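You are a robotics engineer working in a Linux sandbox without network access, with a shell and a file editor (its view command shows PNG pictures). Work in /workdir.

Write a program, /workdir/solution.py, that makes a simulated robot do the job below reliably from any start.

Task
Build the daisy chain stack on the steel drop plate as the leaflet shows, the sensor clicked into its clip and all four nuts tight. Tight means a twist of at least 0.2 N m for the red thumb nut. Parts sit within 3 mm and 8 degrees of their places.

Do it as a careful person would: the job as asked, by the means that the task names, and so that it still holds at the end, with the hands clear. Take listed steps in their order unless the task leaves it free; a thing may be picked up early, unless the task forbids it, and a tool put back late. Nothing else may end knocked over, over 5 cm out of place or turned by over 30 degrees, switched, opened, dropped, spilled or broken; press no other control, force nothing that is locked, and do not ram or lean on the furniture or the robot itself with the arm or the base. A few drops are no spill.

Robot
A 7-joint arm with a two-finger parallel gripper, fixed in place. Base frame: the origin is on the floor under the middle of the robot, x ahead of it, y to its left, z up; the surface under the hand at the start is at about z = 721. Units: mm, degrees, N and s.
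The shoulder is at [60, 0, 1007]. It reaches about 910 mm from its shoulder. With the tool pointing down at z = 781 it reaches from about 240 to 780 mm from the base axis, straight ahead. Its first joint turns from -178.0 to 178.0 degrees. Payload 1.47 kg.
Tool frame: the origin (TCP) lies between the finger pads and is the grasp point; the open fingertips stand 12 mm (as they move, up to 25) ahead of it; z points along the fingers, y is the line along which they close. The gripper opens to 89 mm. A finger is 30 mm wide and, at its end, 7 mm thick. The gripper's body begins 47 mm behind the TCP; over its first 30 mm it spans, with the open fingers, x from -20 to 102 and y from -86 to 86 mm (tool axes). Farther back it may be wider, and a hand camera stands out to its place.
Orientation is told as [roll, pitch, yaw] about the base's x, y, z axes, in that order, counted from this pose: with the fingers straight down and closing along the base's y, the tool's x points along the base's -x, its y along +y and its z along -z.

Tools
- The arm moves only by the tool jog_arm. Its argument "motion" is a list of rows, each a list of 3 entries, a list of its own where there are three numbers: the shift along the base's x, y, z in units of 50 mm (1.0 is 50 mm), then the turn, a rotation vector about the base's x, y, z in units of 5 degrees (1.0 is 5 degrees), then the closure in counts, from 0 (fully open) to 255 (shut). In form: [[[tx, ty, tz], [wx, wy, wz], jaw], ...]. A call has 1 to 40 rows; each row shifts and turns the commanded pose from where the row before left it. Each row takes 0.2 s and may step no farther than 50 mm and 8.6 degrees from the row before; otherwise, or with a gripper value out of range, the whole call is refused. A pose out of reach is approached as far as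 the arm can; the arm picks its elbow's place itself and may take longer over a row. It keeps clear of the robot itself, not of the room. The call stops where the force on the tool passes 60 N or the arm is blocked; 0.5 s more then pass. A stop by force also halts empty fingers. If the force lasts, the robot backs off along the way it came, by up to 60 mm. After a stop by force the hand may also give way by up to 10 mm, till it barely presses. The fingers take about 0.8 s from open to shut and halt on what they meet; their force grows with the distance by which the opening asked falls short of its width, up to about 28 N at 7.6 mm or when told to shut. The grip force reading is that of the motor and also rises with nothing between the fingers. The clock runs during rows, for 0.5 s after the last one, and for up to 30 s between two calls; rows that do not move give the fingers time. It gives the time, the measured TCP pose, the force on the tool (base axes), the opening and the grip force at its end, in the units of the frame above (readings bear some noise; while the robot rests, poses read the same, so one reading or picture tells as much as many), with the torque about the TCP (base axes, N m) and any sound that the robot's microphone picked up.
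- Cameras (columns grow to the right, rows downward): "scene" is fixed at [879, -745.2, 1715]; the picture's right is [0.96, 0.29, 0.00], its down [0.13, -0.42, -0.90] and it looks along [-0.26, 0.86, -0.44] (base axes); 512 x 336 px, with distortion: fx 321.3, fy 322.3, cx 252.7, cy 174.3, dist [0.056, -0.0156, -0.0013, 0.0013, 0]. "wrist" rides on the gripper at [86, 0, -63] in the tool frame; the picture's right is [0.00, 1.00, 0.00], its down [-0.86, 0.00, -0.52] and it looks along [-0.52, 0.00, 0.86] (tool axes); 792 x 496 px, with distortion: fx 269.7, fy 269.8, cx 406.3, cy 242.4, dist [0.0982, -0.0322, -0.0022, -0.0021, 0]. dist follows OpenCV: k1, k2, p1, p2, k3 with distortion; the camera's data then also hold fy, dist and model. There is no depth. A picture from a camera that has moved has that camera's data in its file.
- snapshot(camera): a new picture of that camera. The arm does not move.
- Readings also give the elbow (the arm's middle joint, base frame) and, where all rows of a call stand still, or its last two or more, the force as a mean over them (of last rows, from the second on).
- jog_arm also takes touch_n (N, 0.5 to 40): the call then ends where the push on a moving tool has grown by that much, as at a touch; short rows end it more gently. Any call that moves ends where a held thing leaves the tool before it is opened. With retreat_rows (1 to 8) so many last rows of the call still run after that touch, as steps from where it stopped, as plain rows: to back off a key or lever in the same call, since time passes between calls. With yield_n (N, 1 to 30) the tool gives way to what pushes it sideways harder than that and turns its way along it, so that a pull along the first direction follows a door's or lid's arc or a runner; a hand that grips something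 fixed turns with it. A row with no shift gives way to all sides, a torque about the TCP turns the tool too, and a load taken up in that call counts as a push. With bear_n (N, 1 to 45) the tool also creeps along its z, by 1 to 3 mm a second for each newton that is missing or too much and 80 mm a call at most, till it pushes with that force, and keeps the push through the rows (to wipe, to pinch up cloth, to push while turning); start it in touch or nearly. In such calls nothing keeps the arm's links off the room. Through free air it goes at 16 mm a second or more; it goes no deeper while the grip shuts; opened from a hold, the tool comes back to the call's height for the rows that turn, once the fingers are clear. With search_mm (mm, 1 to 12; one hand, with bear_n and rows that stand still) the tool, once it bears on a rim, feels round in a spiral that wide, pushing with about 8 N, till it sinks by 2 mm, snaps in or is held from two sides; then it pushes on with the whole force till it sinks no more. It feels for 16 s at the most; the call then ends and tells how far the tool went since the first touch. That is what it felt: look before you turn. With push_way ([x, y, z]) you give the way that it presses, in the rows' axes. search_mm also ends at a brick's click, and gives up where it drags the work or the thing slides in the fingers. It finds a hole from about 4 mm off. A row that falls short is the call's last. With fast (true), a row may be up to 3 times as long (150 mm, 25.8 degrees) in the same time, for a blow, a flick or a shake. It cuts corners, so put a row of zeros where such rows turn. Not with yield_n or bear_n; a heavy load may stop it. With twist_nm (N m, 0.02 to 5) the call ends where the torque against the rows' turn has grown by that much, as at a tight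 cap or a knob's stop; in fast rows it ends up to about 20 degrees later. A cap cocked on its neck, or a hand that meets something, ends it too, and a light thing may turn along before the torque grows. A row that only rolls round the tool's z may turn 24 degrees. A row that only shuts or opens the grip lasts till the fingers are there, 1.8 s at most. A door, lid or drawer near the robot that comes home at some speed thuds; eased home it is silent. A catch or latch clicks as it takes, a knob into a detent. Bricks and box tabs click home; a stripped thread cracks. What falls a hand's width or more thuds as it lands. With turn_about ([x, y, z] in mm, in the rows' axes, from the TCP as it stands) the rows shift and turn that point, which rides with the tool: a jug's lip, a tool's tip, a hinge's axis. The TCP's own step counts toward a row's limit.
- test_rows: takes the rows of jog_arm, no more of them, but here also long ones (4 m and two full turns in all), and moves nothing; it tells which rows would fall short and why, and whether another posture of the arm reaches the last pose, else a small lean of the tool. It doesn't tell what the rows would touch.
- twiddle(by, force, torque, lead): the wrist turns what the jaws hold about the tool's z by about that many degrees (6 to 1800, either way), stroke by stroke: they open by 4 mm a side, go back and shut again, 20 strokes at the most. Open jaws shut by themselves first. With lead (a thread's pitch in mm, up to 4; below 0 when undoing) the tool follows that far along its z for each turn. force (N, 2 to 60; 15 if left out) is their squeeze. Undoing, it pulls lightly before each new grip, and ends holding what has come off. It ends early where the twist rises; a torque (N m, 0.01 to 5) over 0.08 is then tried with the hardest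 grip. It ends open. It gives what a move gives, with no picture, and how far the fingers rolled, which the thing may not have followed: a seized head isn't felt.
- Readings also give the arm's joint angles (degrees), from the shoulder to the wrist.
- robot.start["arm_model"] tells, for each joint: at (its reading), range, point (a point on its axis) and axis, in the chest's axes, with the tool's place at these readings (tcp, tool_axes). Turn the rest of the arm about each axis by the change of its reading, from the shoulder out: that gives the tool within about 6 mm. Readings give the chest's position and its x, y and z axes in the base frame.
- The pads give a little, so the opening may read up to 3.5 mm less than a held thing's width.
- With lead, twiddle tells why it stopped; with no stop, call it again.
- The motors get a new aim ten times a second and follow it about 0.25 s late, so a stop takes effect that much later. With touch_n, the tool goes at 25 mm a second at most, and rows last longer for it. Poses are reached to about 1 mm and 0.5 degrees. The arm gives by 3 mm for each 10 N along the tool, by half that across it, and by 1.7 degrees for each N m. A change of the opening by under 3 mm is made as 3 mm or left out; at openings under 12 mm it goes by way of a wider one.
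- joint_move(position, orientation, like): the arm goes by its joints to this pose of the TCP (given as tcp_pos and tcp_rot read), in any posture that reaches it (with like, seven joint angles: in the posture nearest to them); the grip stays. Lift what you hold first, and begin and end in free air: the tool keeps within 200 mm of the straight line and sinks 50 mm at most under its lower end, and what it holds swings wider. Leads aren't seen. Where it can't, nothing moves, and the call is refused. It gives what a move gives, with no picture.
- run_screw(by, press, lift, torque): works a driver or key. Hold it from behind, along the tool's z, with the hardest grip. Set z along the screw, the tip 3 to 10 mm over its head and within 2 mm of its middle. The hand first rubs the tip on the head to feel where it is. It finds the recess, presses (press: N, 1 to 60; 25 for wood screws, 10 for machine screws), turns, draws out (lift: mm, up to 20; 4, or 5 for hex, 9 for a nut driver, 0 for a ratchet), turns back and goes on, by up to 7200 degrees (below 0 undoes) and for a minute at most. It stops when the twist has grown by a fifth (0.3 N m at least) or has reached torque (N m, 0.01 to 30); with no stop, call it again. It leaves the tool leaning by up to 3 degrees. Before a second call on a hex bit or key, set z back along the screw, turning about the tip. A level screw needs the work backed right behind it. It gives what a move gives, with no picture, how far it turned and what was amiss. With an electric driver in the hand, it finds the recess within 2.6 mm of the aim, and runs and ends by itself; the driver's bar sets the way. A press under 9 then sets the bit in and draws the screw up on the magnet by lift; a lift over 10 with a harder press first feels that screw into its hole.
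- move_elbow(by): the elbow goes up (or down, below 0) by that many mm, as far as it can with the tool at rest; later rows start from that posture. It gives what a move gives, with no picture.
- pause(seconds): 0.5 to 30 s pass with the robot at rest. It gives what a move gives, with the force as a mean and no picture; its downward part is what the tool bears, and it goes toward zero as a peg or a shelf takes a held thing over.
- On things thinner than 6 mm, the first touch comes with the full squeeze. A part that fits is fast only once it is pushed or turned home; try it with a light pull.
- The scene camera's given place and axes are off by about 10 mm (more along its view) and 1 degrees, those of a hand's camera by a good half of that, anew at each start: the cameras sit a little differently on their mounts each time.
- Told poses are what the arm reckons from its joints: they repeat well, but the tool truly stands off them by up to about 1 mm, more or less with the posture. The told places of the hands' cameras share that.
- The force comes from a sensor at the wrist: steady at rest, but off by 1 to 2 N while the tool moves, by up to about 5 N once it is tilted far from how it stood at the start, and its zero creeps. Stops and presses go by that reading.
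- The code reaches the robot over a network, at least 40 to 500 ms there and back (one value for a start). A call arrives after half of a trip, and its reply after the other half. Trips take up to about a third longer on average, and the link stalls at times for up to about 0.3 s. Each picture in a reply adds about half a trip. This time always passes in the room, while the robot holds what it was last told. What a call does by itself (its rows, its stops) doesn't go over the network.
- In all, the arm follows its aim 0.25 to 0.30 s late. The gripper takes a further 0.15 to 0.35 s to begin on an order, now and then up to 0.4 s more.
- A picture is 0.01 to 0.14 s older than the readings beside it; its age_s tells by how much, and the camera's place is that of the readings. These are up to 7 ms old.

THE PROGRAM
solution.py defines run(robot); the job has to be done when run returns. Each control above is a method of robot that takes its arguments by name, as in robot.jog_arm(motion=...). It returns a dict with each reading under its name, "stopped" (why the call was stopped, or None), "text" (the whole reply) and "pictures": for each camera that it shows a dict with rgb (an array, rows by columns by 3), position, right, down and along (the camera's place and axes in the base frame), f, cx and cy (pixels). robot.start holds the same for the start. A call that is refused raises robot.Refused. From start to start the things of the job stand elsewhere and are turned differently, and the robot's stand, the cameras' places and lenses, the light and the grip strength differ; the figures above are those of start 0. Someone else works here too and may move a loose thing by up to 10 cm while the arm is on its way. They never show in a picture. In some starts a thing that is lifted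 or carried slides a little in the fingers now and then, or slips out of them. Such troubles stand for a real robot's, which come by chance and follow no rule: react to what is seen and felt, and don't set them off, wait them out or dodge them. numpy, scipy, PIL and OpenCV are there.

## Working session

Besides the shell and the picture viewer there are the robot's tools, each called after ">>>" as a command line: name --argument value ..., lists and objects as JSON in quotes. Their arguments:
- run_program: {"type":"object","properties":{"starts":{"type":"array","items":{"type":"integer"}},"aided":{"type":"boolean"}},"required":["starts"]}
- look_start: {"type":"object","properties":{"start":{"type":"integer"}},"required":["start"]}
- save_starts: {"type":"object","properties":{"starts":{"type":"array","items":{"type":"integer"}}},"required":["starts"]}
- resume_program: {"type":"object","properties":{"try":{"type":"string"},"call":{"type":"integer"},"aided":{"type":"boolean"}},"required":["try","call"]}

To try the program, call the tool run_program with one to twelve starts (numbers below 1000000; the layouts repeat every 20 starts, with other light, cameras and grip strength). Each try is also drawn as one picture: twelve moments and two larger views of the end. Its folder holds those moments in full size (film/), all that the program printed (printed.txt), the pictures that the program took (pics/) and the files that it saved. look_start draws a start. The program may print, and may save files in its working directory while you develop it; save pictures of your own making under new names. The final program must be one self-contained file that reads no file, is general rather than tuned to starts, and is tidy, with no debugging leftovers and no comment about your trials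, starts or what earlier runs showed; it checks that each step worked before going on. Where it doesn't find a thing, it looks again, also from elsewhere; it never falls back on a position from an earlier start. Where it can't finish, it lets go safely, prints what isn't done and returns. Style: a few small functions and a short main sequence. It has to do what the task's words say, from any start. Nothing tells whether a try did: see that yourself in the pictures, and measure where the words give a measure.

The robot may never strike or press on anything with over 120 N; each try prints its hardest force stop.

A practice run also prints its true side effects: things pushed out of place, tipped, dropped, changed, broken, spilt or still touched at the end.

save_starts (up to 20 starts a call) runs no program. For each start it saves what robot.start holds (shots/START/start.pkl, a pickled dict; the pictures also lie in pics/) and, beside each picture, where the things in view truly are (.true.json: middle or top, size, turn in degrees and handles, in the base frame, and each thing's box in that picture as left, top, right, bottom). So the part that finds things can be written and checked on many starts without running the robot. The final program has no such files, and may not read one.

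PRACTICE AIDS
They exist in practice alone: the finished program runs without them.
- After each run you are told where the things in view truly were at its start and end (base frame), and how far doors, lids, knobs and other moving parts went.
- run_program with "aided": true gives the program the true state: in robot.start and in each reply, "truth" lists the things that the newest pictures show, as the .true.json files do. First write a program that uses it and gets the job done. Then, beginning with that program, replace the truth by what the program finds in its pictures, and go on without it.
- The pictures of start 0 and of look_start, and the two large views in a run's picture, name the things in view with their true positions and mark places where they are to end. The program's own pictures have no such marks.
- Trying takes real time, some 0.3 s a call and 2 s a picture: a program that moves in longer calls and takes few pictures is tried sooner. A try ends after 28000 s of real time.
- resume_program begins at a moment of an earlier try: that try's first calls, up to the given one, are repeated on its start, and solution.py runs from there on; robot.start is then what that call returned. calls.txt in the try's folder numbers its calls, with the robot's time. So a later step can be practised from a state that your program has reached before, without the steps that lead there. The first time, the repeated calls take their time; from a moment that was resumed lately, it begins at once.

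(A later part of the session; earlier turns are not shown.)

```bash
cd /workdir; wc -l src/*.py dev/*; cat src/a_shapes.py src/b_views.py
```

```text
  229 src/a_shapes.py
  172 src/b_views.py
  169 src/c_find.py
  127 src/d_arm.py
  177 src/e_bench.py
  365 src/f_job.py
    3 dev/L
   47 dev/base.py
   69 dev/hook.py
   35 dev/lib.py
    1 dev/mk.sh
   20 dev/show.py
   82 dev/v0.py
  126 dev/v1.py
  252 dev/xlib.py
 1874 total
"""Builds the daisy chain stack on the steel drop plate.

The wrist camera finds each thing by matching a solid model of it to the edges in several
pictures; parts are then lowered into place by feel. Units: mm, degrees, N, N m.
"""
from copy import copy
from dataclasses import dataclass, replace
from functools import cached_property
from itertools import combinations, product

import cv2
import numpy as np
from scipy import ndimage
from scipy.optimize import least_squares
from scipy.spatial.transform import Rotation

# ---------------------------------------------------------------- geometry

UP = np.array([0.0, 0.0, 1.0])
SHOULDER = np.array([60.0, 0.0, 1007.0])
CAMERA = np.array([86.0, 0.0, -63.0])  # in the tool frame
NOMINAL_BENCH = 721.0


def turn(axes, angles):
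    return Rotation.from_euler(axes, angles, degrees=True).as_matrix()


def spin(vector):
    return Rotation.from_rotvec(vector, degrees=True).as_matrix()


def wrap(angle):
    return (angle + 180) % 360 - 180


def heading(vector):
    return np.degrees(np.arctan2(vector[1], vector[0]))


def azimuth(point):
    return heading(point - SHOULDER)


def radius(point):
    return np.hypot(*(point - SHOULDER)[:2])


def polar(distance, angle, z):
    return SHOULDER * [1, 1, 0] + turn("z", angle)[:, 0] * distance + UP * z


def hand(facing, lean=0.0):
    """Tool axes with the camera's side toward `facing` and the fingers leaning that way."""
    return turn("yz", [-lean, facing]) @ np.diag([1.0, -1.0, -1.0])


def hand_angles(axes):
    return wrap(heading(axes[:, 1]) + 90), heading([-axes[2, 2], axes[2, 0]])


def grid(centre, half, step):
    """A level square of points."""
    x, y = np.meshgrid(*[np.arange(-half, half + step / 2, step)] * 2)
    return centre + np.stack([x, y, 0 * x], -1)


def tip_reach(opening):
    """How far the fingertips stand ahead of the TCP."""
    return 25.2 - 0.0027 * (opening - 19) ** 2


def finger_points(opening):
    """Points on the finger on the tool's +y side."""
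    return np.array([(x, opening / 2 + out * np.interp(back, [0, 35, 45, 57], [7, 13, 21, 33]),
                      tip_reach(opening) - back)
                     for back, x, out in product(range(0, 70, 6), range(-15, 16, 6), (0, 1))])


def hand_points(*openings):
    """Points on the fingers, the gripper's body with the camera, and the wrist."""
    fingers = [finger_points(opening) * [1, side, 1] for opening in openings for side in (1, -1)]
    body = [*product((-25, 25), (-65, -30, 0, 30, 65), [-45]),
            *product((50, 80, 108), (-60, -20, 20, 60), (-45, -80))]
    wrist = [(50 * np.cos(w), 50 * np.sin(w), z)
             for w in np.radians(range(0, 360, 45)) for z in range(-90, -300, -40)]
    return np.vstack([*fingers, body, wrist])


# ---------------------------------------------------------------- the things

def box(x, y, low, high, length, width):
    return "box", x, y, low, high, length / 2, width / 2


def rod(x, y, low, high, diameter):
    return "rod", x, y, low, high, diameter / 2, diameter / 2


@dataclass(frozen=True, eq=False)
class Kind:
    """A sort of thing. Its solids are measured from the middle of its foot."""
    name: str
    solids: list  # the first one has the colour
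    hue: tuple  # range in degrees; None for bare metal
    height: float
    grip_at: float = 0.0  # height of the point by which it is held
    covers: tuple = ()  # solids of other things that sit on it


HOLES = [(-56, 29), (56, 29), (-56, -29), (56, -29)]
CHIPS = [*product((-36, -18, 0, 18, 36), (-21, 21)), *product((-50, -31, 31, 50), (0,))]
BOARD_SOLIDS = ([box(0, 0, 0, 1.6, 132, 77), box(0, 0, 1.6, 16.6, 32, 13)]
                + [box(x, y, 2.2, 2.2, 12, 12) for x, y in CHIPS]
                + [rod(x, y, 1.6, 1.6, 8) for x, y in HOLES])
STACK_X, CLIP_X, PLATE_TOP, CLIP_TOP, POST_TOP = -16.0, 78.75, 14.0, 19.8, 60.6
POSTS = [(STACK_X + x, y) for x, y in HOLES]
CLIP_SIZES = [(PLATE_TOP, CLIP_TOP, 22.7, 22.7), (CLIP_TOP, CLIP_TOP, 18.3, 18.3)]
PLATE_SOLIDS = ([box(CLIP_X, 0, *size) for size in CLIP_SIZES]
                + [box(0, 0, PLATE_TOP, PLATE_TOP, 189, 101.5)]
                + [rod(x, y, PLATE_TOP, 58, 5.8) for x, y in POSTS]
                + [rod(x, y, POST_TOP, POST_TOP, 4.4) for x, y in POSTS])

GOLD = (25, 65)
PLATE = Kind("steel drop plate", PLATE_SOLIDS, GOLD, POST_TOP)
CLIP = Kind("clip", [box(0, 0, *size) for size in CLIP_SIZES], GOLD, CLIP_TOP)
SENSOR = Kind("sensor", [box(0, 0, 0, 20, 16, 16), rod(0, 0, 20, 24, 5.5)], (245, 315), 24, 14)
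SILVER = Kind("silver spacer", [rod(0, 0, 0, 12, 13.8), rod(0, 0, 12, 12, 7)], None, 12, 6)
BRASS = Kind("brass spacer", [rod(0, 0, 0, 24, 13.8), rod(0, 0, 24, 24, 7)], GOLD, 24, 12)
GREEN = Kind("green board", BOARD_SOLIDS, (95, 175), 16.6, 10)
BLUE = Kind("blue board", BOARD_SOLIDS, (195, 240), 16.6, 10)
NUT = Kind("thumb nut", [rod(0, 0, 5, 15, 24.2), rod(0, 0, 15, 15, 6.8), rod(0, 0, 0, 5, 13)],
           (-25, 22), 15, 9)
BOARDS = (GREEN, BLUE)


@dataclass(eq=False)
class Thing:
    kind: Kind
    axes: np.ndarray
    foot: np.ndarray
    score: float = 0.0

    def at(self, points):
        """Base-frame place of points given in the thing's own frame."""
        return self.foot + np.asarray(points) @ self.axes.T

    def local(self, points):
        return (points - self.foot) @ self.axes

    @property
    def middle(self):
        return self.at(UP * self.kind.height / 2)

    def seen_from(self, origin, axes):
        return replace(self, axes=axes.T @ self.axes, foot=(self.foot - origin) @ axes)

    def carried_by(self, origin, axes):
        return replace(self, axes=axes @ self.axes, foot=origin + axes @ self.foot)

    def distance(self, points):
        """How far each of the points is from the thing."""
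        local, gaps = self.local(points), []
        for shape, x, y, _, high, a, b in [*self.kind.solids, *self.kind.covers]:
            off = abs(local[:, :2] - [x, y])
            side = np.hypot(*off.T) - a if shape == "rod" else np.hypot(*(off - [a, b]).clip(0).T)
            gaps.append(np.hypot(side.clip(0), (abs(local[:, 2] - high / 2) - high / 2).clip(0)))
        return np.min(gaps, 0)


def filling(solid):
    """Points spread through a solid."""
    _, x, y, low, high, a, b = solid
    ring = [(np.cos(w), np.sin(w)) for w in np.radians(np.arange(0, 360, 15))]
    return np.array([(x + 0.85 * a * c, y + 0.85 * b * s, z)
                     for c, s in ring for z in np.linspace(low, high, 4)[1:]])


def hidden(solids, points, eye):
    """Which of the points do the solids hide from the eye?"""
    covered = np.zeros(len(points), bool)
    ray = eye - points + 1e-9
    for shape, x, y, low, high, a, b in solids:
        if high - low < 1:
            continue
        origin = points - [x, y, (low + high) / 2]
        half = np.array([a, b, (high - low) / 2]) - 0.05
        enter, leave = (-np.sign(ray) * half - origin) / ray, (np.sign(ray) * half - origin) / ray
        if shape == "rod":
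            square = (ray[:, :2] ** 2).sum(1)
            nearest = -(origin * ray)[:, :2].sum(1) / square
            chord = nearest ** 2 - ((origin[:, :2] ** 2).sum(1) - half[0] ** 2) / square
            chord = np.sign(chord) * np.sqrt(abs(chord))
            enter[:, :2], leave[:, :2] = (nearest - chord)[:, None], (nearest + chord)[:, None]
        covered |= np.maximum(enter.max(1), 0) < leave.min(1)
    return covered


def segment(start, end):
    """Points along a straight edge, each with the edge's direction."""
    way = np.subtract(end, start)
    length = np.linalg.norm(way)
    along = np.linspace(1.5, length - 1.5, int(min(length / 1.5, 30)))[:, None] / length
    return np.hstack([start + along * way, 0 * along + way / length])


def outline(kind, eye):
    """Points on the edges that the eye sees, and the edges' directions."""
    edges = []
    for shape, x, y, low, high, a, b in kind.solids:
        levels = (low, high) if high - low > 3 else (high,)
        if shape == "box":
            corners = [(x + a, y + b), (x - a, y + b), (x - a, y - b), (x + a, y - b)]
            edges += [segment((*corners[i - 1], z), (*corners[i], z))
                      for i in range(4) for z in levels]
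        else:
            w = np.linspace(0, 2 * np.pi, int(max(20, 4 * a)), endpoint=False)
            edges += [np.column_stack([x + a * np.cos(w), y + a * np.sin(w), z + 0 * w,
                                       -np.sin(w), np.cos(w), 0 * w]) for z in levels]
            side = np.arccos(a / max(a, np.hypot(eye[0] - x, eye[1] - y)))
            w = np.arctan2(eye[1] - y, eye[0] - x) + np.array([side, -side])
            corners = zip(x + a * np.cos(w), y + a * np.sin(w))
        if len(levels) == 2:
            edges += [segment((*corner, low), (*corner, high)) for corner in corners]
    edges = np.vstack(edges)
    edges = edges[~hidden([*kind.solids, *kind.covers], edges[:, :3], eye)]
    return edges[:, :3], edges[:, 3:]


# ---------------------------------------------------------------- pictures

BENCH_TINT = np.array([156.0, 152.0, 136.0], np.float32)  # pictures are balanced to this


def sample(image, pixels):
    """Image values at a list or a 2-D array of pixel positions."""
    if pixels.ndim == 2:
        return sample(image, pixels[None])[0]
    return cv2.remap(image, pixels.astype(np.float32), None, cv2.INTER_LINEAR,
                     borderMode=cv2.BORDER_REPLICATE)


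class View:
    """One wrist picture. `mount` corrects the camera's told place, `gain` its colours."""

    def __init__(self, picture, screens, mount, gain):
        self.rgb, self.gain = np.asarray(picture["rgb"]), gain
        self.screens = screens  # point clouds of what rides in front of the camera
        self.told_eye = np.array(picture["position"], float)
        self.told_axes = Rotation.from_matrix(
            np.column_stack([picture["right"], picture["down"], picture["along"]])).as_matrix()
        self.focal = np.array([picture["f"], picture.get("fy", picture["f"])])
        self.centre = np.array([picture["cx"], picture["cy"]])
        self.distortion = np.array(picture.get("dist", np.zeros(5)), float)
        self.masks = {}
        self.correct(mount)

    def correct(self, mount):
        self.eye = self.told_eye + self.told_axes @ mount[:3]
        self.axes = self.told_axes @ spin(mount[3:])

    def without_load(self):
        """The same view, with only the fingers masked."""
        view = copy(self)
        view.screens = self.screens[:2]
        vars(view).pop("window", None)
        return view

    def project(self, points):
        q = (points - self.eye) @ self.axes
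        x, y = (q[..., i] / np.maximum(q[..., 2], 1e-3) for i in (0, 1))
        k1, k2, p1, p2, k3 = self.distortion
        r2 = np.minimum(x * x + y * y, 2.6)
        scale = 1 + r2 * (k1 + r2 * (k2 + r2 * k3)) + 2 * (p1 * y + p2 * x)
        flat = np.stack([x * scale + p2 * r2, y * scale + p1 * r2], -1)
        return np.where(r2[..., None] < 2.6, flat * self.focal + self.centre, -99.0)

    @cached_property
    def window(self):
        """The part of the picture that is clear of the gripper."""
        mask = np.zeros(self.rgb.shape[:2], np.uint8)
        mask[4:-50, 4:-4] = 1
        for screen in self.screens:
            pixels = self.project(screen)
            hull = cv2.convexHull(pixels[pixels[:, 0] > -99].astype(np.int32))
            cv2.fillConvexPoly(mask, hull, 0)
            cv2.polylines(mask, [hull], True, 0, 5)
        return mask

    def shows(self, pixels):
        return sample(self.window, pixels) > 0

    @cached_property
    def image(self):
        return cv2.GaussianBlur((self.rgb * self.gain).astype(np.float32), (0, 0), 0.6)

    @cached_property
    def grain(self):
        """Edge normals as doubled angles: of length 1 on a clear edge, 0 on a plain face."""
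        gx, gy = (cv2.Scharr(self.image, -1, *d) / 32 for d in ((1, 0), (0, 1)))
        xx, yy, xy = (gx * gx).sum(2), (gy * gy).sum(2), (gx * gy).sum(2)
        power = xx + yy + 0.3 * cv2.GaussianBlur(xx + yy, (0, 0), 2) + 25
        return np.dstack([(xx - yy) / power, 2 * xy / power])

    def coloured(self, hue):
        """Where the picture shows the hue, or no colour at all for None."""
        if hue not in self.masks:
            h, s, v = cv2.split(cv2.cvtColor(self.image, cv2.COLOR_RGB2HSV))
            mask = s < 0.3 if hue is None else ((h - hue[0]) % 360 < hue[1] - hue[0]) & (s > 0.3)
            self.masks[hue] = np.float32(mask & (v > 25))
        return self.masks[hue]

    @cached_property
    def glints(self):
        """Small colourless things that stand out from what is around them."""
        grey = np.uint8(np.clip(self.image.mean(2), 0, 255))
        contrast = cv2.absdiff(grey, cv2.medianBlur(grey, 51))
        return np.float32(np.clip((contrast - 15.0) / 60, 0, 1)) * self.coloured(None)

    @cached_property
    def bare(self):
        """Where the picture shows the bare bench."""
        ratio = np.log(cv2.GaussianBlur(self.image, (0, 0), 1) / BENCH_TINT + 1e-3)
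        light = ratio.mean(2)
        tint = np.linalg.norm(ratio - light[..., None], axis=2)
        plain = cv2.morphologyEx(light, cv2.MORPH_GRADIENT, np.ones((3, 3))) < 0.05
        patches, _ = ndimage.label(ndimage.binary_opening(plain & (tint < 0.06), iterations=2))
        return np.float32(patches == np.bincount(patches.ravel(), minlength=2)[1:].argmax() + 1)

    def edges_of(self, thing):
        """Visible edge points of a thing: place, pixel, normal and pixels per mm of shift."""
        points, ways = outline(thing.kind, thing.local(self.eye))
        points, ways = thing.at(points), ways @ thing.axes.T
        pixels = self.project(points)
        rates = np.stack([self.project(points + e) - pixels for e in np.eye(3)], -1)
        ways = np.einsum("nij,nj->ni", rates, ways)
        length = np.linalg.norm(ways, axis=1)
        seen = self.shows(pixels) & (length > 0.2 * np.linalg.norm(rates, axis=(1, 2)))
        normals = ways[seen, ::-1] * [1, -1] / length[seen, None]
        return points[seen], pixels[seen], normals, rates[seen]


def from_above(views, points, layer):
    """layer(view) at the points, for each view; masked where the view doesn't show them."""
    pixels = [view.project(points) for view in views]
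    return np.ma.array([sample(layer(view), p) for view, p in zip(views, pixels)],
                       mask=[~view.shows(p) for view, p in zip(views, pixels)])


# ---------------------------------------------------------------- camera calibration

MOUNT_SPREAD = np.array([5, 5, 9, 0.6, 0.6, 0.6])


def features(view):
    """Marks in the picture as seen from above: their rays (camera frame) and descriptors."""
    height = view.eye[2] - NOMINAL_BENCH
    points = grid(view.eye - UP * height, 1.3 * height, height / 300)
    pixels = view.project(points)
    grey = cv2.normalize(cv2.cvtColor(view.rgb, cv2.COLOR_RGB2GRAY), None, 0, 255, cv2.NORM_MINMAX)
    sift = cv2.SIFT_create(1200, contrastThreshold=0.015)
    inside = ((pixels > 6) & (pixels < np.array(grey.shape[::-1]) - 6)).all(2)
    marks, descriptors = sift.detectAndCompute(sample(grey, pixels), np.uint8(inside))
    places = points[0, 0] + np.array([(*mark.pt, 0) for mark in marks]) * height / 300
    rays = (places - view.eye) @ view.axes
    return rays / np.linalg.norm(rays, axis=1, keepdims=True), descriptors


def crossings(views, pairs, rays, mount):
    """For pairs of rays: by how much they miss each other, where, and at what angle."""
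    for view in views:
        view.correct(mount)
    eyes = np.array([view.eye for view in views])[pairs]
    a, b = np.einsum("nkij,nkj->kni", np.array([view.axes for view in views])[pairs], rays)
    normal, base = np.cross(a, b), eyes[:, 1] - eyes[:, 0]
    sine = np.linalg.norm(normal, axis=1) + 1e-9
    depth = (np.cross(base, b) * normal).sum(1) / sine ** 2
    return (base * normal).sum(1) / sine, eyes[:, 0] + a * depth[:, None], sine


def calibrate(views):
    """The camera's mount error and the bench's height, from marks seen in several views."""
    found = [features(view) for view in views]
    pairs, rays = [], []
    for i, j in combinations(range(len(views)), 2):
        for best, second in cv2.BFMatcher().knnMatch(found[i][1], found[j][1], k=2):
            if best.distance < 0.7 * second.distance:
                pairs.append((i, j))
                rays.append((found[i][0][best.queryIdx], found[j][0][best.trainIdx]))
    pairs, rays, mount = np.array(pairs), np.array(rays), np.zeros(6)
    miss, places, sine = crossings(views, pairs, rays, mount)
    keep = (abs(miss) < 30) & (sine > 0.15) & (abs(places[:, 2] - NOMINAL_BENCH) < 120)
    pairs, rays = pairs[keep], rays[keep]
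    for scale in (5, 1.5, 0.5):
        mount = least_squares(lambda m: np.r_[crossings(views, pairs, rays, m)[0], m / MOUNT_SPREAD],
                              mount, loss="cauchy", f_scale=scale).x
    miss, places, _ = crossings(views, pairs, rays, mount)
    heights = places[abs(miss) < 1, 2]
    return mount, heights[(abs(heights - heights[:, None]) < 2).sum(1).argmax()] - 1
```

```bash
cd /workdir; cat src/c_find.py src/d_arm.py
```

```text
# ---------------------------------------------------------------- matching models to pictures

FAINT, GOOD, SURE = 0.18, 0.28, 0.4  # scores of a match


def edge_offsets(view, thing, reach):
    """For each edge point: its place, pixels per mm, the real edge's offset and a weight."""
    points, pixels, normals, rates = view.edges_of(thing)
    if len(points) < 8:
        return None
    steps = np.arange(-reach - 1, reach + 1.1, 0.5)
    across = pixels[:, None] + steps[:, None] * normals[:, None]
    along = normals[:, None, ::-1] * [1, -1]
    profile = sum(sample(view.image, across + k * along) for k in (-1, 0, 1)) / 3
    slope, steps = np.linalg.norm(profile[:, 2:] - profile[:, :-2], axis=2), steps[2:-2]
    peak = slope[:, 1:-1] * (slope[:, 1:-1] >= np.maximum(slope[:, :-2], slope[:, 2:]))
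    best, row = (np.sqrt(peak) * np.exp(-(steps / reach) ** 2)).argmax(1), np.arange(len(peak))
    a, b, c = (slope[row, best + k] for k in range(3))
    offset = steps[best] + 0.25 * np.clip((c - a) / (2 * b - a - c + 1e-6), -1, 1)
    weight = peak[row, best] ** 2 / (b ** 2 + 144) / (1 + (4 * offset / reach) ** 2)
    return points, np.einsum("ni,nij->nj", normals, rates), offset, weight


def fit(views, things, spread, reaches=(4, 3, 2, 2), mount=None):
    """Moves the things onto the edges in the views; refines the mount, too, if one is given.

    spread tells how far they may plausibly shift along and turn about the base axes.
    """
    spreads = np.r_[np.tile(spread, len(things)), MOUNT_SPREAD * (mount is not None)] + 1e-4
    per_degree = np.array([1, 1, 1, *np.radians([1, 1, 1])])
    total = np.zeros(len(spreads))
    for reach in reaches:
        normal = np.diag(spreads ** -2.0)
        pull = -normal @ total
        for (i, thing), view in product(enumerate(things), views):
            if edges := edge_offsets(view, thing, reach):
                points, rate, offset, weight = edges
                own = np.c_[rate, np.cross(points - thing.middle, rate)]
                camera = -np.c_[rate @ view.axes, np.cross(points - view.eye, rate) @ view.axes]
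                jacobian = np.c_[own * per_degree, camera * per_degree]
                slots = np.r_[6 * i:6 * i + 6, -6:0]
                normal[np.ix_(slots, slots)] += jacobian.T @ (jacobian * weight[:, None])
                pull[slots] += jacobian.T @ (weight * offset)
        step = np.linalg.solve(normal, pull)
        total += step
        for thing, move in zip(things, step.reshape(-1, 6)):
            middle = thing.middle + move[:3]
            thing.axes = spin(move[3:]) @ thing.axes
            thing.foot = thing.foot + middle - thing.middle
        if mount is not None:
            mount += step[-6:]
            for view in views:
                view.correct(mount)


def edge_match(views, thing, shifts=np.zeros((1, 3))):
    """How well the thing's outline lies on real edges (0 to 1), for each shift of it."""
    total, count = np.zeros(len(shifts)), 20
    for view in views:
        _, pixels, normals, rates = view.edges_of(thing)
        if len(pixels):
            doubled = np.c_[normals[:, 0] ** 2 - normals[:, 1] ** 2, 2 * normals.prod(1)]
            grain = sample(view.grain, pixels + (rates @ shifts.T).transpose(2, 0, 1))
            total += grain.reshape(len(shifts), -1) @ doubled.ravel()
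            count += len(pixels)
    return total / count


def colour_match(views, points, hue):
    """The share of the points that show the hue."""
    share = from_above(views, points, lambda view: view.coloured(hue))
    return share.mean() if share.count() else 0.0


def rate(views, thing):
    """Scores the thing by its outline and its colour."""
    colour = colour_match(views, thing.at(filling(thing.kind.solids[0])), thing.kind.hue)
    thing.score = edge_match(views, thing)[0] * min(1.0, colour / (0.4 if thing.kind.hue else 0.7))
    return thing.score


def best_pose(views, poses, half, step, plane=np.eye(3)):
    """The best match among the poses, each shifted about along the plane's first two axes."""
    shifts = grid(np.zeros(3), half, step).reshape(-1, 3) @ plane.T
    scores = np.array([edge_match(views, pose, shifts) for pose in poses])
    pose, shift = np.unravel_index(scores.argmax(), scores.shape)
    return replace(poses[pose], foot=poses[pose].foot + shifts[shift], score=scores.max())


def resting_poses(kind, spot, tumbled):
    """The ways a thing may rest at a spot of the bench."""
    if kind is CLIP or kind in BOARDS:
        yaws = range(0, 90, 10) if kind is CLIP else range(0, 180, 3)
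        return [Thing(kind, turn("z", yaw), spot) for yaw in yaws]
    _, _, _, low, high, half, _ = kind.solids[0]
    turns = [(0, yaw) for yaw in (range(0, 90, 15) if kind is SENSOR else [0])]
    if tumbled or kind is SENSOR:
        turns += product([90], range(0, 360 if kind in (SENSOR, NUT) else 180, 15))
    if tumbled and kind is NUT:
        turns += [(180, 0), *product([40], range(0, 360, 20))]
    poses = []
    for (tilt, yaw), level in product(turns, (0, 6, PLATE_TOP) if tumbled else (0, 6)):
        axes, centre = turn("yz", [tilt, yaw]), (low + high) / 2
        height = {0: centre, 40: 11.5, 90: half, 180: high - centre}[tilt]
        poses.append(Thing(kind, axes, spot + UP * (level + height) - axes[:, 2] * centre))
    return poses


def likely_spots(views, kind, centre, half, count):
    """Spots of the bench over which something of the kind's colour and size shows."""
    step = 2.0
    _, _, _, low, high, size, _ = kind.solids[0]
    points = grid(centre, half, step)
    layer = (lambda view: view.coloured(kind.hue)) if kind.hue else (lambda view: view.glints)
    seen = from_above(views, points + UP * (low + high) / 2, layer)
    share = np.float32(seen.sum(0).filled(0) / (seen.count(0) + 0.5))
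    near, wide = (cv2.GaussianBlur(share, (0, 0), k * size / step) for k in (0.75, 1.5))
    blob = near if kind in BOARDS else wide if kind is CLIP else near - wide
    peaks = (blob == ndimage.maximum_filter(blob, 7)) & (blob > 0.005)
    return points[peaks][np.argsort(-blob[peaks])[:count]]


def turn_right_way(views, thing):
    """Settles which end of a sensor has the stud and which side of a board the label."""
    if thing.kind is SENSOR and thing.axes[2, 2] < 0.7:
        other = replace(thing, axes=thing.axes @ turn("x", 180), foot=thing.at(UP * 20))
        stud = filling(SENSOR.solids[1])
        return max(thing, other, key=lambda pose: colour_match(views, pose.at(stud), GOLD))
    if thing.kind in BOARDS:
        other = replace(thing, axes=thing.axes @ turn("z", 180))
        label = np.array([*product(range(-18, 19), (-34.5, -33.5, -32.5), [1.6])])
        return max(thing, other, key=lambda pose: from_above(
            views, pose.at(label), lambda view: view.image[..., 0]).mean())
    return thing


def find(views, kind, centre, half, count, tumbled=False):
    """Things of a kind on the bench around `centre`, the best match first."""
    found = []
    for spot in likely_spots(views, kind, centre, half, count):
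        near = [view for view in views if view.shows(view.project(grid(spot, 12, 24))).all()]
        near = sorted(near, key=lambda view: np.linalg.norm(view.eye - spot))[:4]
        if len(near) < 2:
            continue
        slack = (15, 1.5) if kind in BOARDS else (9, 1)
        thing = best_pose(near[:3], resting_poses(kind, spot, tumbled), *slack)
        thing = turn_right_way(near, thing)
        tilt = 0 if thing.axes[2, 2] > 0.99 else 5
        fit(near, [thing], [3, 3, 3, tilt, tilt, 5], (3, 2, 2))
        rate(near, thing)
        found.append(thing)
    found.sort(key=lambda thing: -thing.score)
    return [thing for i, thing in enumerate(found) if thing.score > GOOD
            and all(np.linalg.norm(thing.middle - other.middle) > 11 for other in found[:i])]


def find_plate(views, kind, centre, half):
    """The plate, found by way of its clip; None if it isn't in sight."""
    for clip in find(views, CLIP, centre, half, 25):
        turns = [clip.axes @ turn("z", side + off) for side in range(0, 360, 90)
                 for off in range(-6, 7)]
        plate = best_pose(views[-5:], [Thing(kind, axes, clip.foot - axes[:, 0] * CLIP_X)
                                       for axes in turns], 2, 1)
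        fit(views, [plate], [3, 3, 3, 0, 0, 2])
        if rate(views, plate) > GOOD:
            return plate
    return None


# ---------------------------------------------------------------- the arm

class Mishap(Exception):
    """An attempt went wrong; the step may be tried again."""


class Arm:
    """The robot, with the pose that it was last told (its aim) and the part that it holds."""

    def __init__(self, robot):
        self.robot, self.jaw, self.sounds = robot, 0, ""
        self.load = None  # the held part, in the tool frame
        self.note(robot.start)
        self.forget_aim()

    def note(self, reply):
        self.reply = reply
        self.position = np.array(reply["tcp_pos"], float)
        self.axes = turn("xyz", reply["tcp_rot"]) @ np.diag([-1.0, 1.0, -1.0])
        self.force, self.opening = np.array(reply["force"], float), reply["grip_width"]
        self.joints = reply["joint angles"]
        self.sounds += str(reply.get("heard", ""))

    def forget_aim(self):
        self.aim, self.aim_axes, self.readings = self.position, self.axes, 0

    @property
    def held(self):
        return self.load.carried_by(self.position, self.axes)

    def jog(self, rows, **options):
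        """Runs the rows; tells whether they ended early."""
        for first in range(0, len(rows), 40):
            self.note(self.robot.jog_arm(motion=rows[first:first + 40], **options))
            if self.load and self.opening < 6:
                self.forget_aim()
                raise Mishap(f"the {self.load.kind.name} is not in the fingers")
            if self.reply["stopped"]:
                return True
        return False

    def rows(self, start, start_axes, point, axes, step):
        """Rows of a straight move, turning the way that keeps the wrist within its range."""
        first, last = np.array(hand_angles(start_axes)), np.array(hand_angles(axes))
        for angles, middle in ((first, azimuth(start) - self.joints[6]), (last, azimuth(point))):
            angles[0] = middle + wrap(angles[0] - middle)
        count = int(max(np.linalg.norm(point - start) / step, np.linalg.norm(last - first) / 7.5)) + 1
        path = [start_axes, *(hand(*a) for a in np.linspace(first, last, count + 1)[1:])]
        turns = [Rotation.from_matrix(b @ a.T).as_rotvec(degrees=True) for a, b in zip(path, path[1:])]
        return [[((point - start) / count / 50).tolist(), (w / 5).tolist(), self.jaw] for w in turns]

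    def move(self, point, axes=None, step=40, **guard):
        """Goes straight to a pose, `step` mm a row; tells whether the guard felt a touch."""
        start, axes = self.aim, hand(*hand_angles(self.aim_axes if axes is None else axes))
        stopped = self.jog(self.rows(start, self.aim_axes, point, axes, step), **guard)
        self.aim, self.aim_axes = point, axes
        if "row's line" in self.reply["text"]:
            way = (point - start) / np.linalg.norm(point - start)
            self.aim = start + way * ((self.position - start) @ way)
        elif stopped or "out of reach" in self.reply["text"]:
            self.forget_aim()
            raise Mishap("the arm didn't get where it was sent")
        elif not guard:
            self.check_aim()
        return stopped

    def check_aim(self):
        """In free air the readings scatter round the aim, so their running mean recovers it."""
        error = self.position - self.aim
        self.readings = 1 if abs(error).max() > 1.3 else min(self.readings + 1, 10)
        self.aim = self.aim + error / self.readings
        if abs(self.axes - self.aim_axes).max() > np.radians(0.8) or self.readings == 1:
            self.aim_axes = self.axes

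    def feel(self, distance, force, step=1):
        """Goes up, or down below 0, till it meets that force; tells whether it did."""
        return self.move(self.aim + UP * distance, step=step, touch_n=force)

    def open(self, width):
        self.load, self.jaw = None, int(np.clip(255 * (1 - width / 88.7), 0, 255))
        self.jog([[[0, 0, 0], [0, 0, 0], self.jaw]])

    def shut(self):
        self.open(0)

    def roll(self, angle, step, **options):
        """Turns the hand clockwise as seen from above; tells whether it ended early."""
        count = int(abs(angle) / step) + 1
        stopped = self.jog([[[0, 0, 0], [0, 0, -angle / count / 5], self.jaw]] * count, **options)
        self.aim_axes = hand(hand_angles(self.axes)[0])
        return stopped

    def search(self, width):
        """Feels round for the hole or the post under the held part."""
        self.jog([[[0, 0, 0], [0, 0, 0], self.jaw]] * 3, bear_n=6, search_mm=width, push_way=[0, 0, -1])
        self.forget_aim()

    def can_reach(self, point, axes, height):
        """Can the arm get there by way of that height?"""
        above = np.array([*point[:2], height])
        rows = self.rows(self.aim, self.aim_axes, above, axes, 100)[:39]
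        rows.append([((point - above) / 50).tolist(), [0, 0, 0], self.jaw])
        return "fall short" not in self.robot.test_rows(motion=rows)["text"]

    def raise_elbow(self):
        if abs(self.joints[2]) > 25:
            self.note(self.robot.move_elbow(by=200))

    def go_home(self):
        """Goes to a plain posture high over the bench."""
        angle = float(np.clip(azimuth(self.position), -30, 100))
        self.note(self.robot.joint_move(position=polar(450, angle, 1000).tolist(),
                                        orientation=[0, 0, wrap(angle - 180)],
                                        like=[angle, -5, 0, 115, 0, 70, 0]))
        self.forget_aim()


def within_reach(point, axes):
    """Is the pose one that the arm takes easily, with its wrist well off the bench?"""
    wrist = point - 247 * axes[:, 2]
    x, y, z = (wrist - SHOULDER) @ axes
    facing, lean = hand_angles(axes)
    side = abs(wrap(facing - azimuth(point)))
    return (np.hypot(z, np.hypot(x, y) - 76) < 630 and radius(wrist) > 190
            and (side < 166 if lean < 42 else 70 < side < 135))
```

```bash
cd /workdir; cat src/e_bench.py
```

```text
# ---------------------------------------------------------------- the bench and what is on it

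WORK_HALF = 560  # half the side of the square that is searched
STOCK = {SENSOR: 1, SILVER: 4, GREEN: 1, BRASS: 4, BLUE: 1, NUT: 4}
LEVEL = [2, 2, 0, 0, 0, 2]  # spread of a fit that keeps a thing at its height


class Bench:
    """What is known of the work place, and the ways of looking at it."""

    def __init__(self, arm):
        self.arm, self.z = arm, NOMINAL_BENCH
        self.mount, self.gain = np.zeros(6), np.ones(3)
        self.plate, self.parts = None, []
        self.cells = self.heights = None

    @property
    def centre(self):
        return polar(480, 45, self.z)

    def under(self, point):
        return np.array([*point[:2], self.z])

    def snap(self):
        arm = self.arm
        screens = [finger_points(arm.opening) * [1, side, 1] for side in (1, -1)]
        if arm.load:
            _, _, _, _, high, a, b = arm.load.kind.solids[0]
            screens.append(arm.load.at([*product((-a, a), (-b, b), (0, high))]))
        return View(arm.robot.snapshot(camera="wrist")["pictures"]["wrist"],
                    [arm.position + screen @ arm.axes.T for screen in screens], self.mount, self.gain)

    def view_from(self, eye, axes):
        self.arm.move(eye - axes @ CAMERA, axes)
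        return self.snap()

    def sweep(self):
        """Views of the whole work area."""
        self.arm.open(89)
        self.arm.go_home()
        stops = [(400, angle, 1030, 15) for angle in (90, 65, 40, 15, -10)]
        stops += [(640, angle, 1060, 30) for angle in (0, 22, 44, 66, 88)]
        return [self.view_from(polar(distance, angle, z), hand(angle, lean))
                for distance, angle, z, lean in stops]

    def orbit(self, spot):
        """Views of one spot from all sides."""
        turns = [hand(azimuth(spot) + side, lean)
                 for side, lean in ((135, 0), (70, 30), (0, -10), (-70, 30), (-135, 0))]
        return [self.view_from(spot + axes @ [86, 0, -240], axes) for axes in turns]

    def get_to_know(self):
        """Calibrates the camera and finds the plate, the parts and the free room."""
        views = self.sweep() + self.orbit(self.centre)
        self.mount, self.z = calibrate(views)
        cells = grid(polar(540, 45, self.z), 200, 5)
        self.gain *= BENCH_TINT / [np.ma.median(from_above(views, cells, lambda v: v.rgb[..., c]))
                                   for c in range(3)]
        self.plate = find_plate(views, PLATE, self.centre, WORK_HALF)
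        if not self.plate:
            raise Mishap("the steel drop plate wasn't found")
        self.take_stock(views, BOARDS)
        large = [self.plate, *self.parts]
        fit(views, large, [3, 3, 3, 0, 0, 2], (3, 2, 2, 2, 2), self.mount)
        self.z = np.mean([thing.foot[2] for thing in large if abs(thing.foot[2] - self.plate.foot[2]) < 2])
        self.take_stock(views, (SENSOR, SILVER, BRASS, NUT))
        self.carve(views)

    def touch_plate(self):
        """Sets all heights right by touching the plate with the fingertips."""
        arm = self.arm
        arm.open(19)
        self.travel(self.plate.at([STACK_X, 0, PLATE_TOP + tip_reach(19) + 7]), hand(azimuth(self.plate.foot)))
        if not arm.feel(-14, 3):
            raise Mishap("the plate wasn't felt where it was seen")
        error = arm.position[2] - tip_reach(19) - PLATE_TOP - self.z
        self.z = self.plate.foot[2] = self.z + error
        self.rise()
        self.mount[:3] += error * UP @ self.snap().axes

    def take_stock(self, views, kinds):
        for kind in kinds:
            count = 80 if kind is SILVER else 3 * STOCK[kind] + 1
            found = find(views, kind, self.centre, WORK_HALF, count)
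            if sum(thing.score > SURE for thing in found) < STOCK[kind] and kind not in BOARDS:
                found = find(views, kind, self.centre, WORK_HALF, count, tumbled=True)
            self.parts = [part for part in self.parts if part.kind is not kind]
            self.remember(self.loose(found)[:STOCK[kind] + 2])

    def loose(self, things):
        """Those of the things that aren't on the plate's posts."""
        posts = self.plate.at([(x, y, 0) for x, y in POSTS])
        return [thing for thing in things if np.hypot(*(posts - thing.middle).T[:2]).min() > 6]

    def remember(self, things):
        for thing in things:
            self.parts = [part for part in self.parts if part.kind is not thing.kind
                          or np.linalg.norm(part.middle - thing.middle) > 11] + [thing]

    def carve(self, views):
        """Maps how high things may stand: a point is free if some view sees bare bench past it."""
        self.cells = grid(self.centre, WORK_HALF, 4)
        self.heights = np.full(self.cells.shape[:2], 200, np.float32)
        for height in (160, 125, 100, 80, 62, 46, 32, 20, 12, 6, 0):
            bare = from_above(views, self.cells + UP * height, lambda view: view.bare)
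            self.heights[bare.sum(0).filled(0) > 0.9] = height

    def crowding(self, points):
        """A cost for having the hand's points there: high near known things, mild near others."""
        tops = sample(self.heights, (points - self.cells[0, 0])[:, :2] / 4)
        cost = 30 * np.clip((self.z + tops - points[:, 2]) / 6, 0, 1).mean()
        for thing in [self.plate, *self.parts]:
            cost += 0.3 * max(0.0, 9 - thing.distance(points).min()) ** 2
        return cost + 0.03 * max(0.0, np.hypot(*(points - SHOULDER).T[:2]).max() - 720)

    def free_spots(self, room):
        """Spots of bare bench in easy reach, with about that much room round them."""
        gaps = 4 * ndimage.distance_transform_edt(self.heights == 0)[::6, ::6].ravel()
        spots = np.array([self.under(cell) for cell in self.cells[::6, ::6].reshape(-1, 3)])
        for thing in [self.plate, *self.parts]:
            gaps = np.minimum(gaps, thing.distance(spots))
        awkward = np.array([max(0, abs(radius(spot) - 470) - 120) for spot in spots])
        way = np.linalg.norm(spots - self.arm.position, axis=1)
        return spots[np.argsort((room - gaps).clip(0) + 0.3 * awkward + 0.01 * way)[:12]]

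    @property
    def clear_height(self):
        load = self.arm.load
        return self.z + (150 if load and load.kind in BOARDS else 115)

    def choose(self, poses, points):
        """The reachable one of the poses (cost, point, axes) that leaves the hand most room."""
        poses = [(cost + self.crowding(point + points @ axes.T), point, axes)
                 for cost, point, axes in poses if within_reach(point, axes)
                 and within_reach(np.array([*point[:2], self.clear_height]), axes)]
        for _, point, axes in sorted(poses, key=lambda pose: pose[0])[:30]:
            if self.arm.can_reach(point, axes, self.clear_height):
                return point, axes
        raise Mishap("it is out of reach")

    def rise(self):
        if self.arm.aim[2] < self.clear_height - 3:
            self.arm.move(np.array([*self.arm.aim[:2], self.clear_height]), step=25)

    def travel(self, point, axes):
        """Goes to a pose over the top of everything."""
        self.rise()
        self.arm.move(np.array([*point[:2], max(point[2], self.clear_height)]), axes)
        if point[2] < self.clear_height:
            self.arm.move(point, step=20)

    def look_at(self, spot, axes, sides):
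        """Views from over a spot, with the hand that far to its sides."""
        views = []
        for side in sides:
            angle = azimuth(spot) + np.degrees(side / radius(spot))
            self.travel(polar(radius(spot), angle, self.clear_height), axes)
            views.append(self.snap())
        return views

    def follow_plate(self, spot, axes, sides):
        """Brings the plate's pose up to date; it is loose and may have been moved."""
        views = self.look_at(spot, axes, sides)
        plate = best_pose(views, [replace(self.plate, axes=self.plate.axes @ turn("z", off))
                                  for off in range(-4, 5)], 6, 1)
        fit(views, [plate], LEVEL, (3, 2, 2))
        for sides in ((130, 0, -130), (-200, -70, 70, 200)):
            if plate and rate(views, plate) > GOOD:
                break
            views = self.look_at(self.plate.foot, hand(azimuth(self.plate.foot), 20), sides)
            plate = find_plate(views, self.plate.kind, self.plate.foot, 260)
        if not plate:
            raise Mishap("the plate is out of sight")
        self.plate = replace(plate, foot=self.under(plate.foot))
        return views
```

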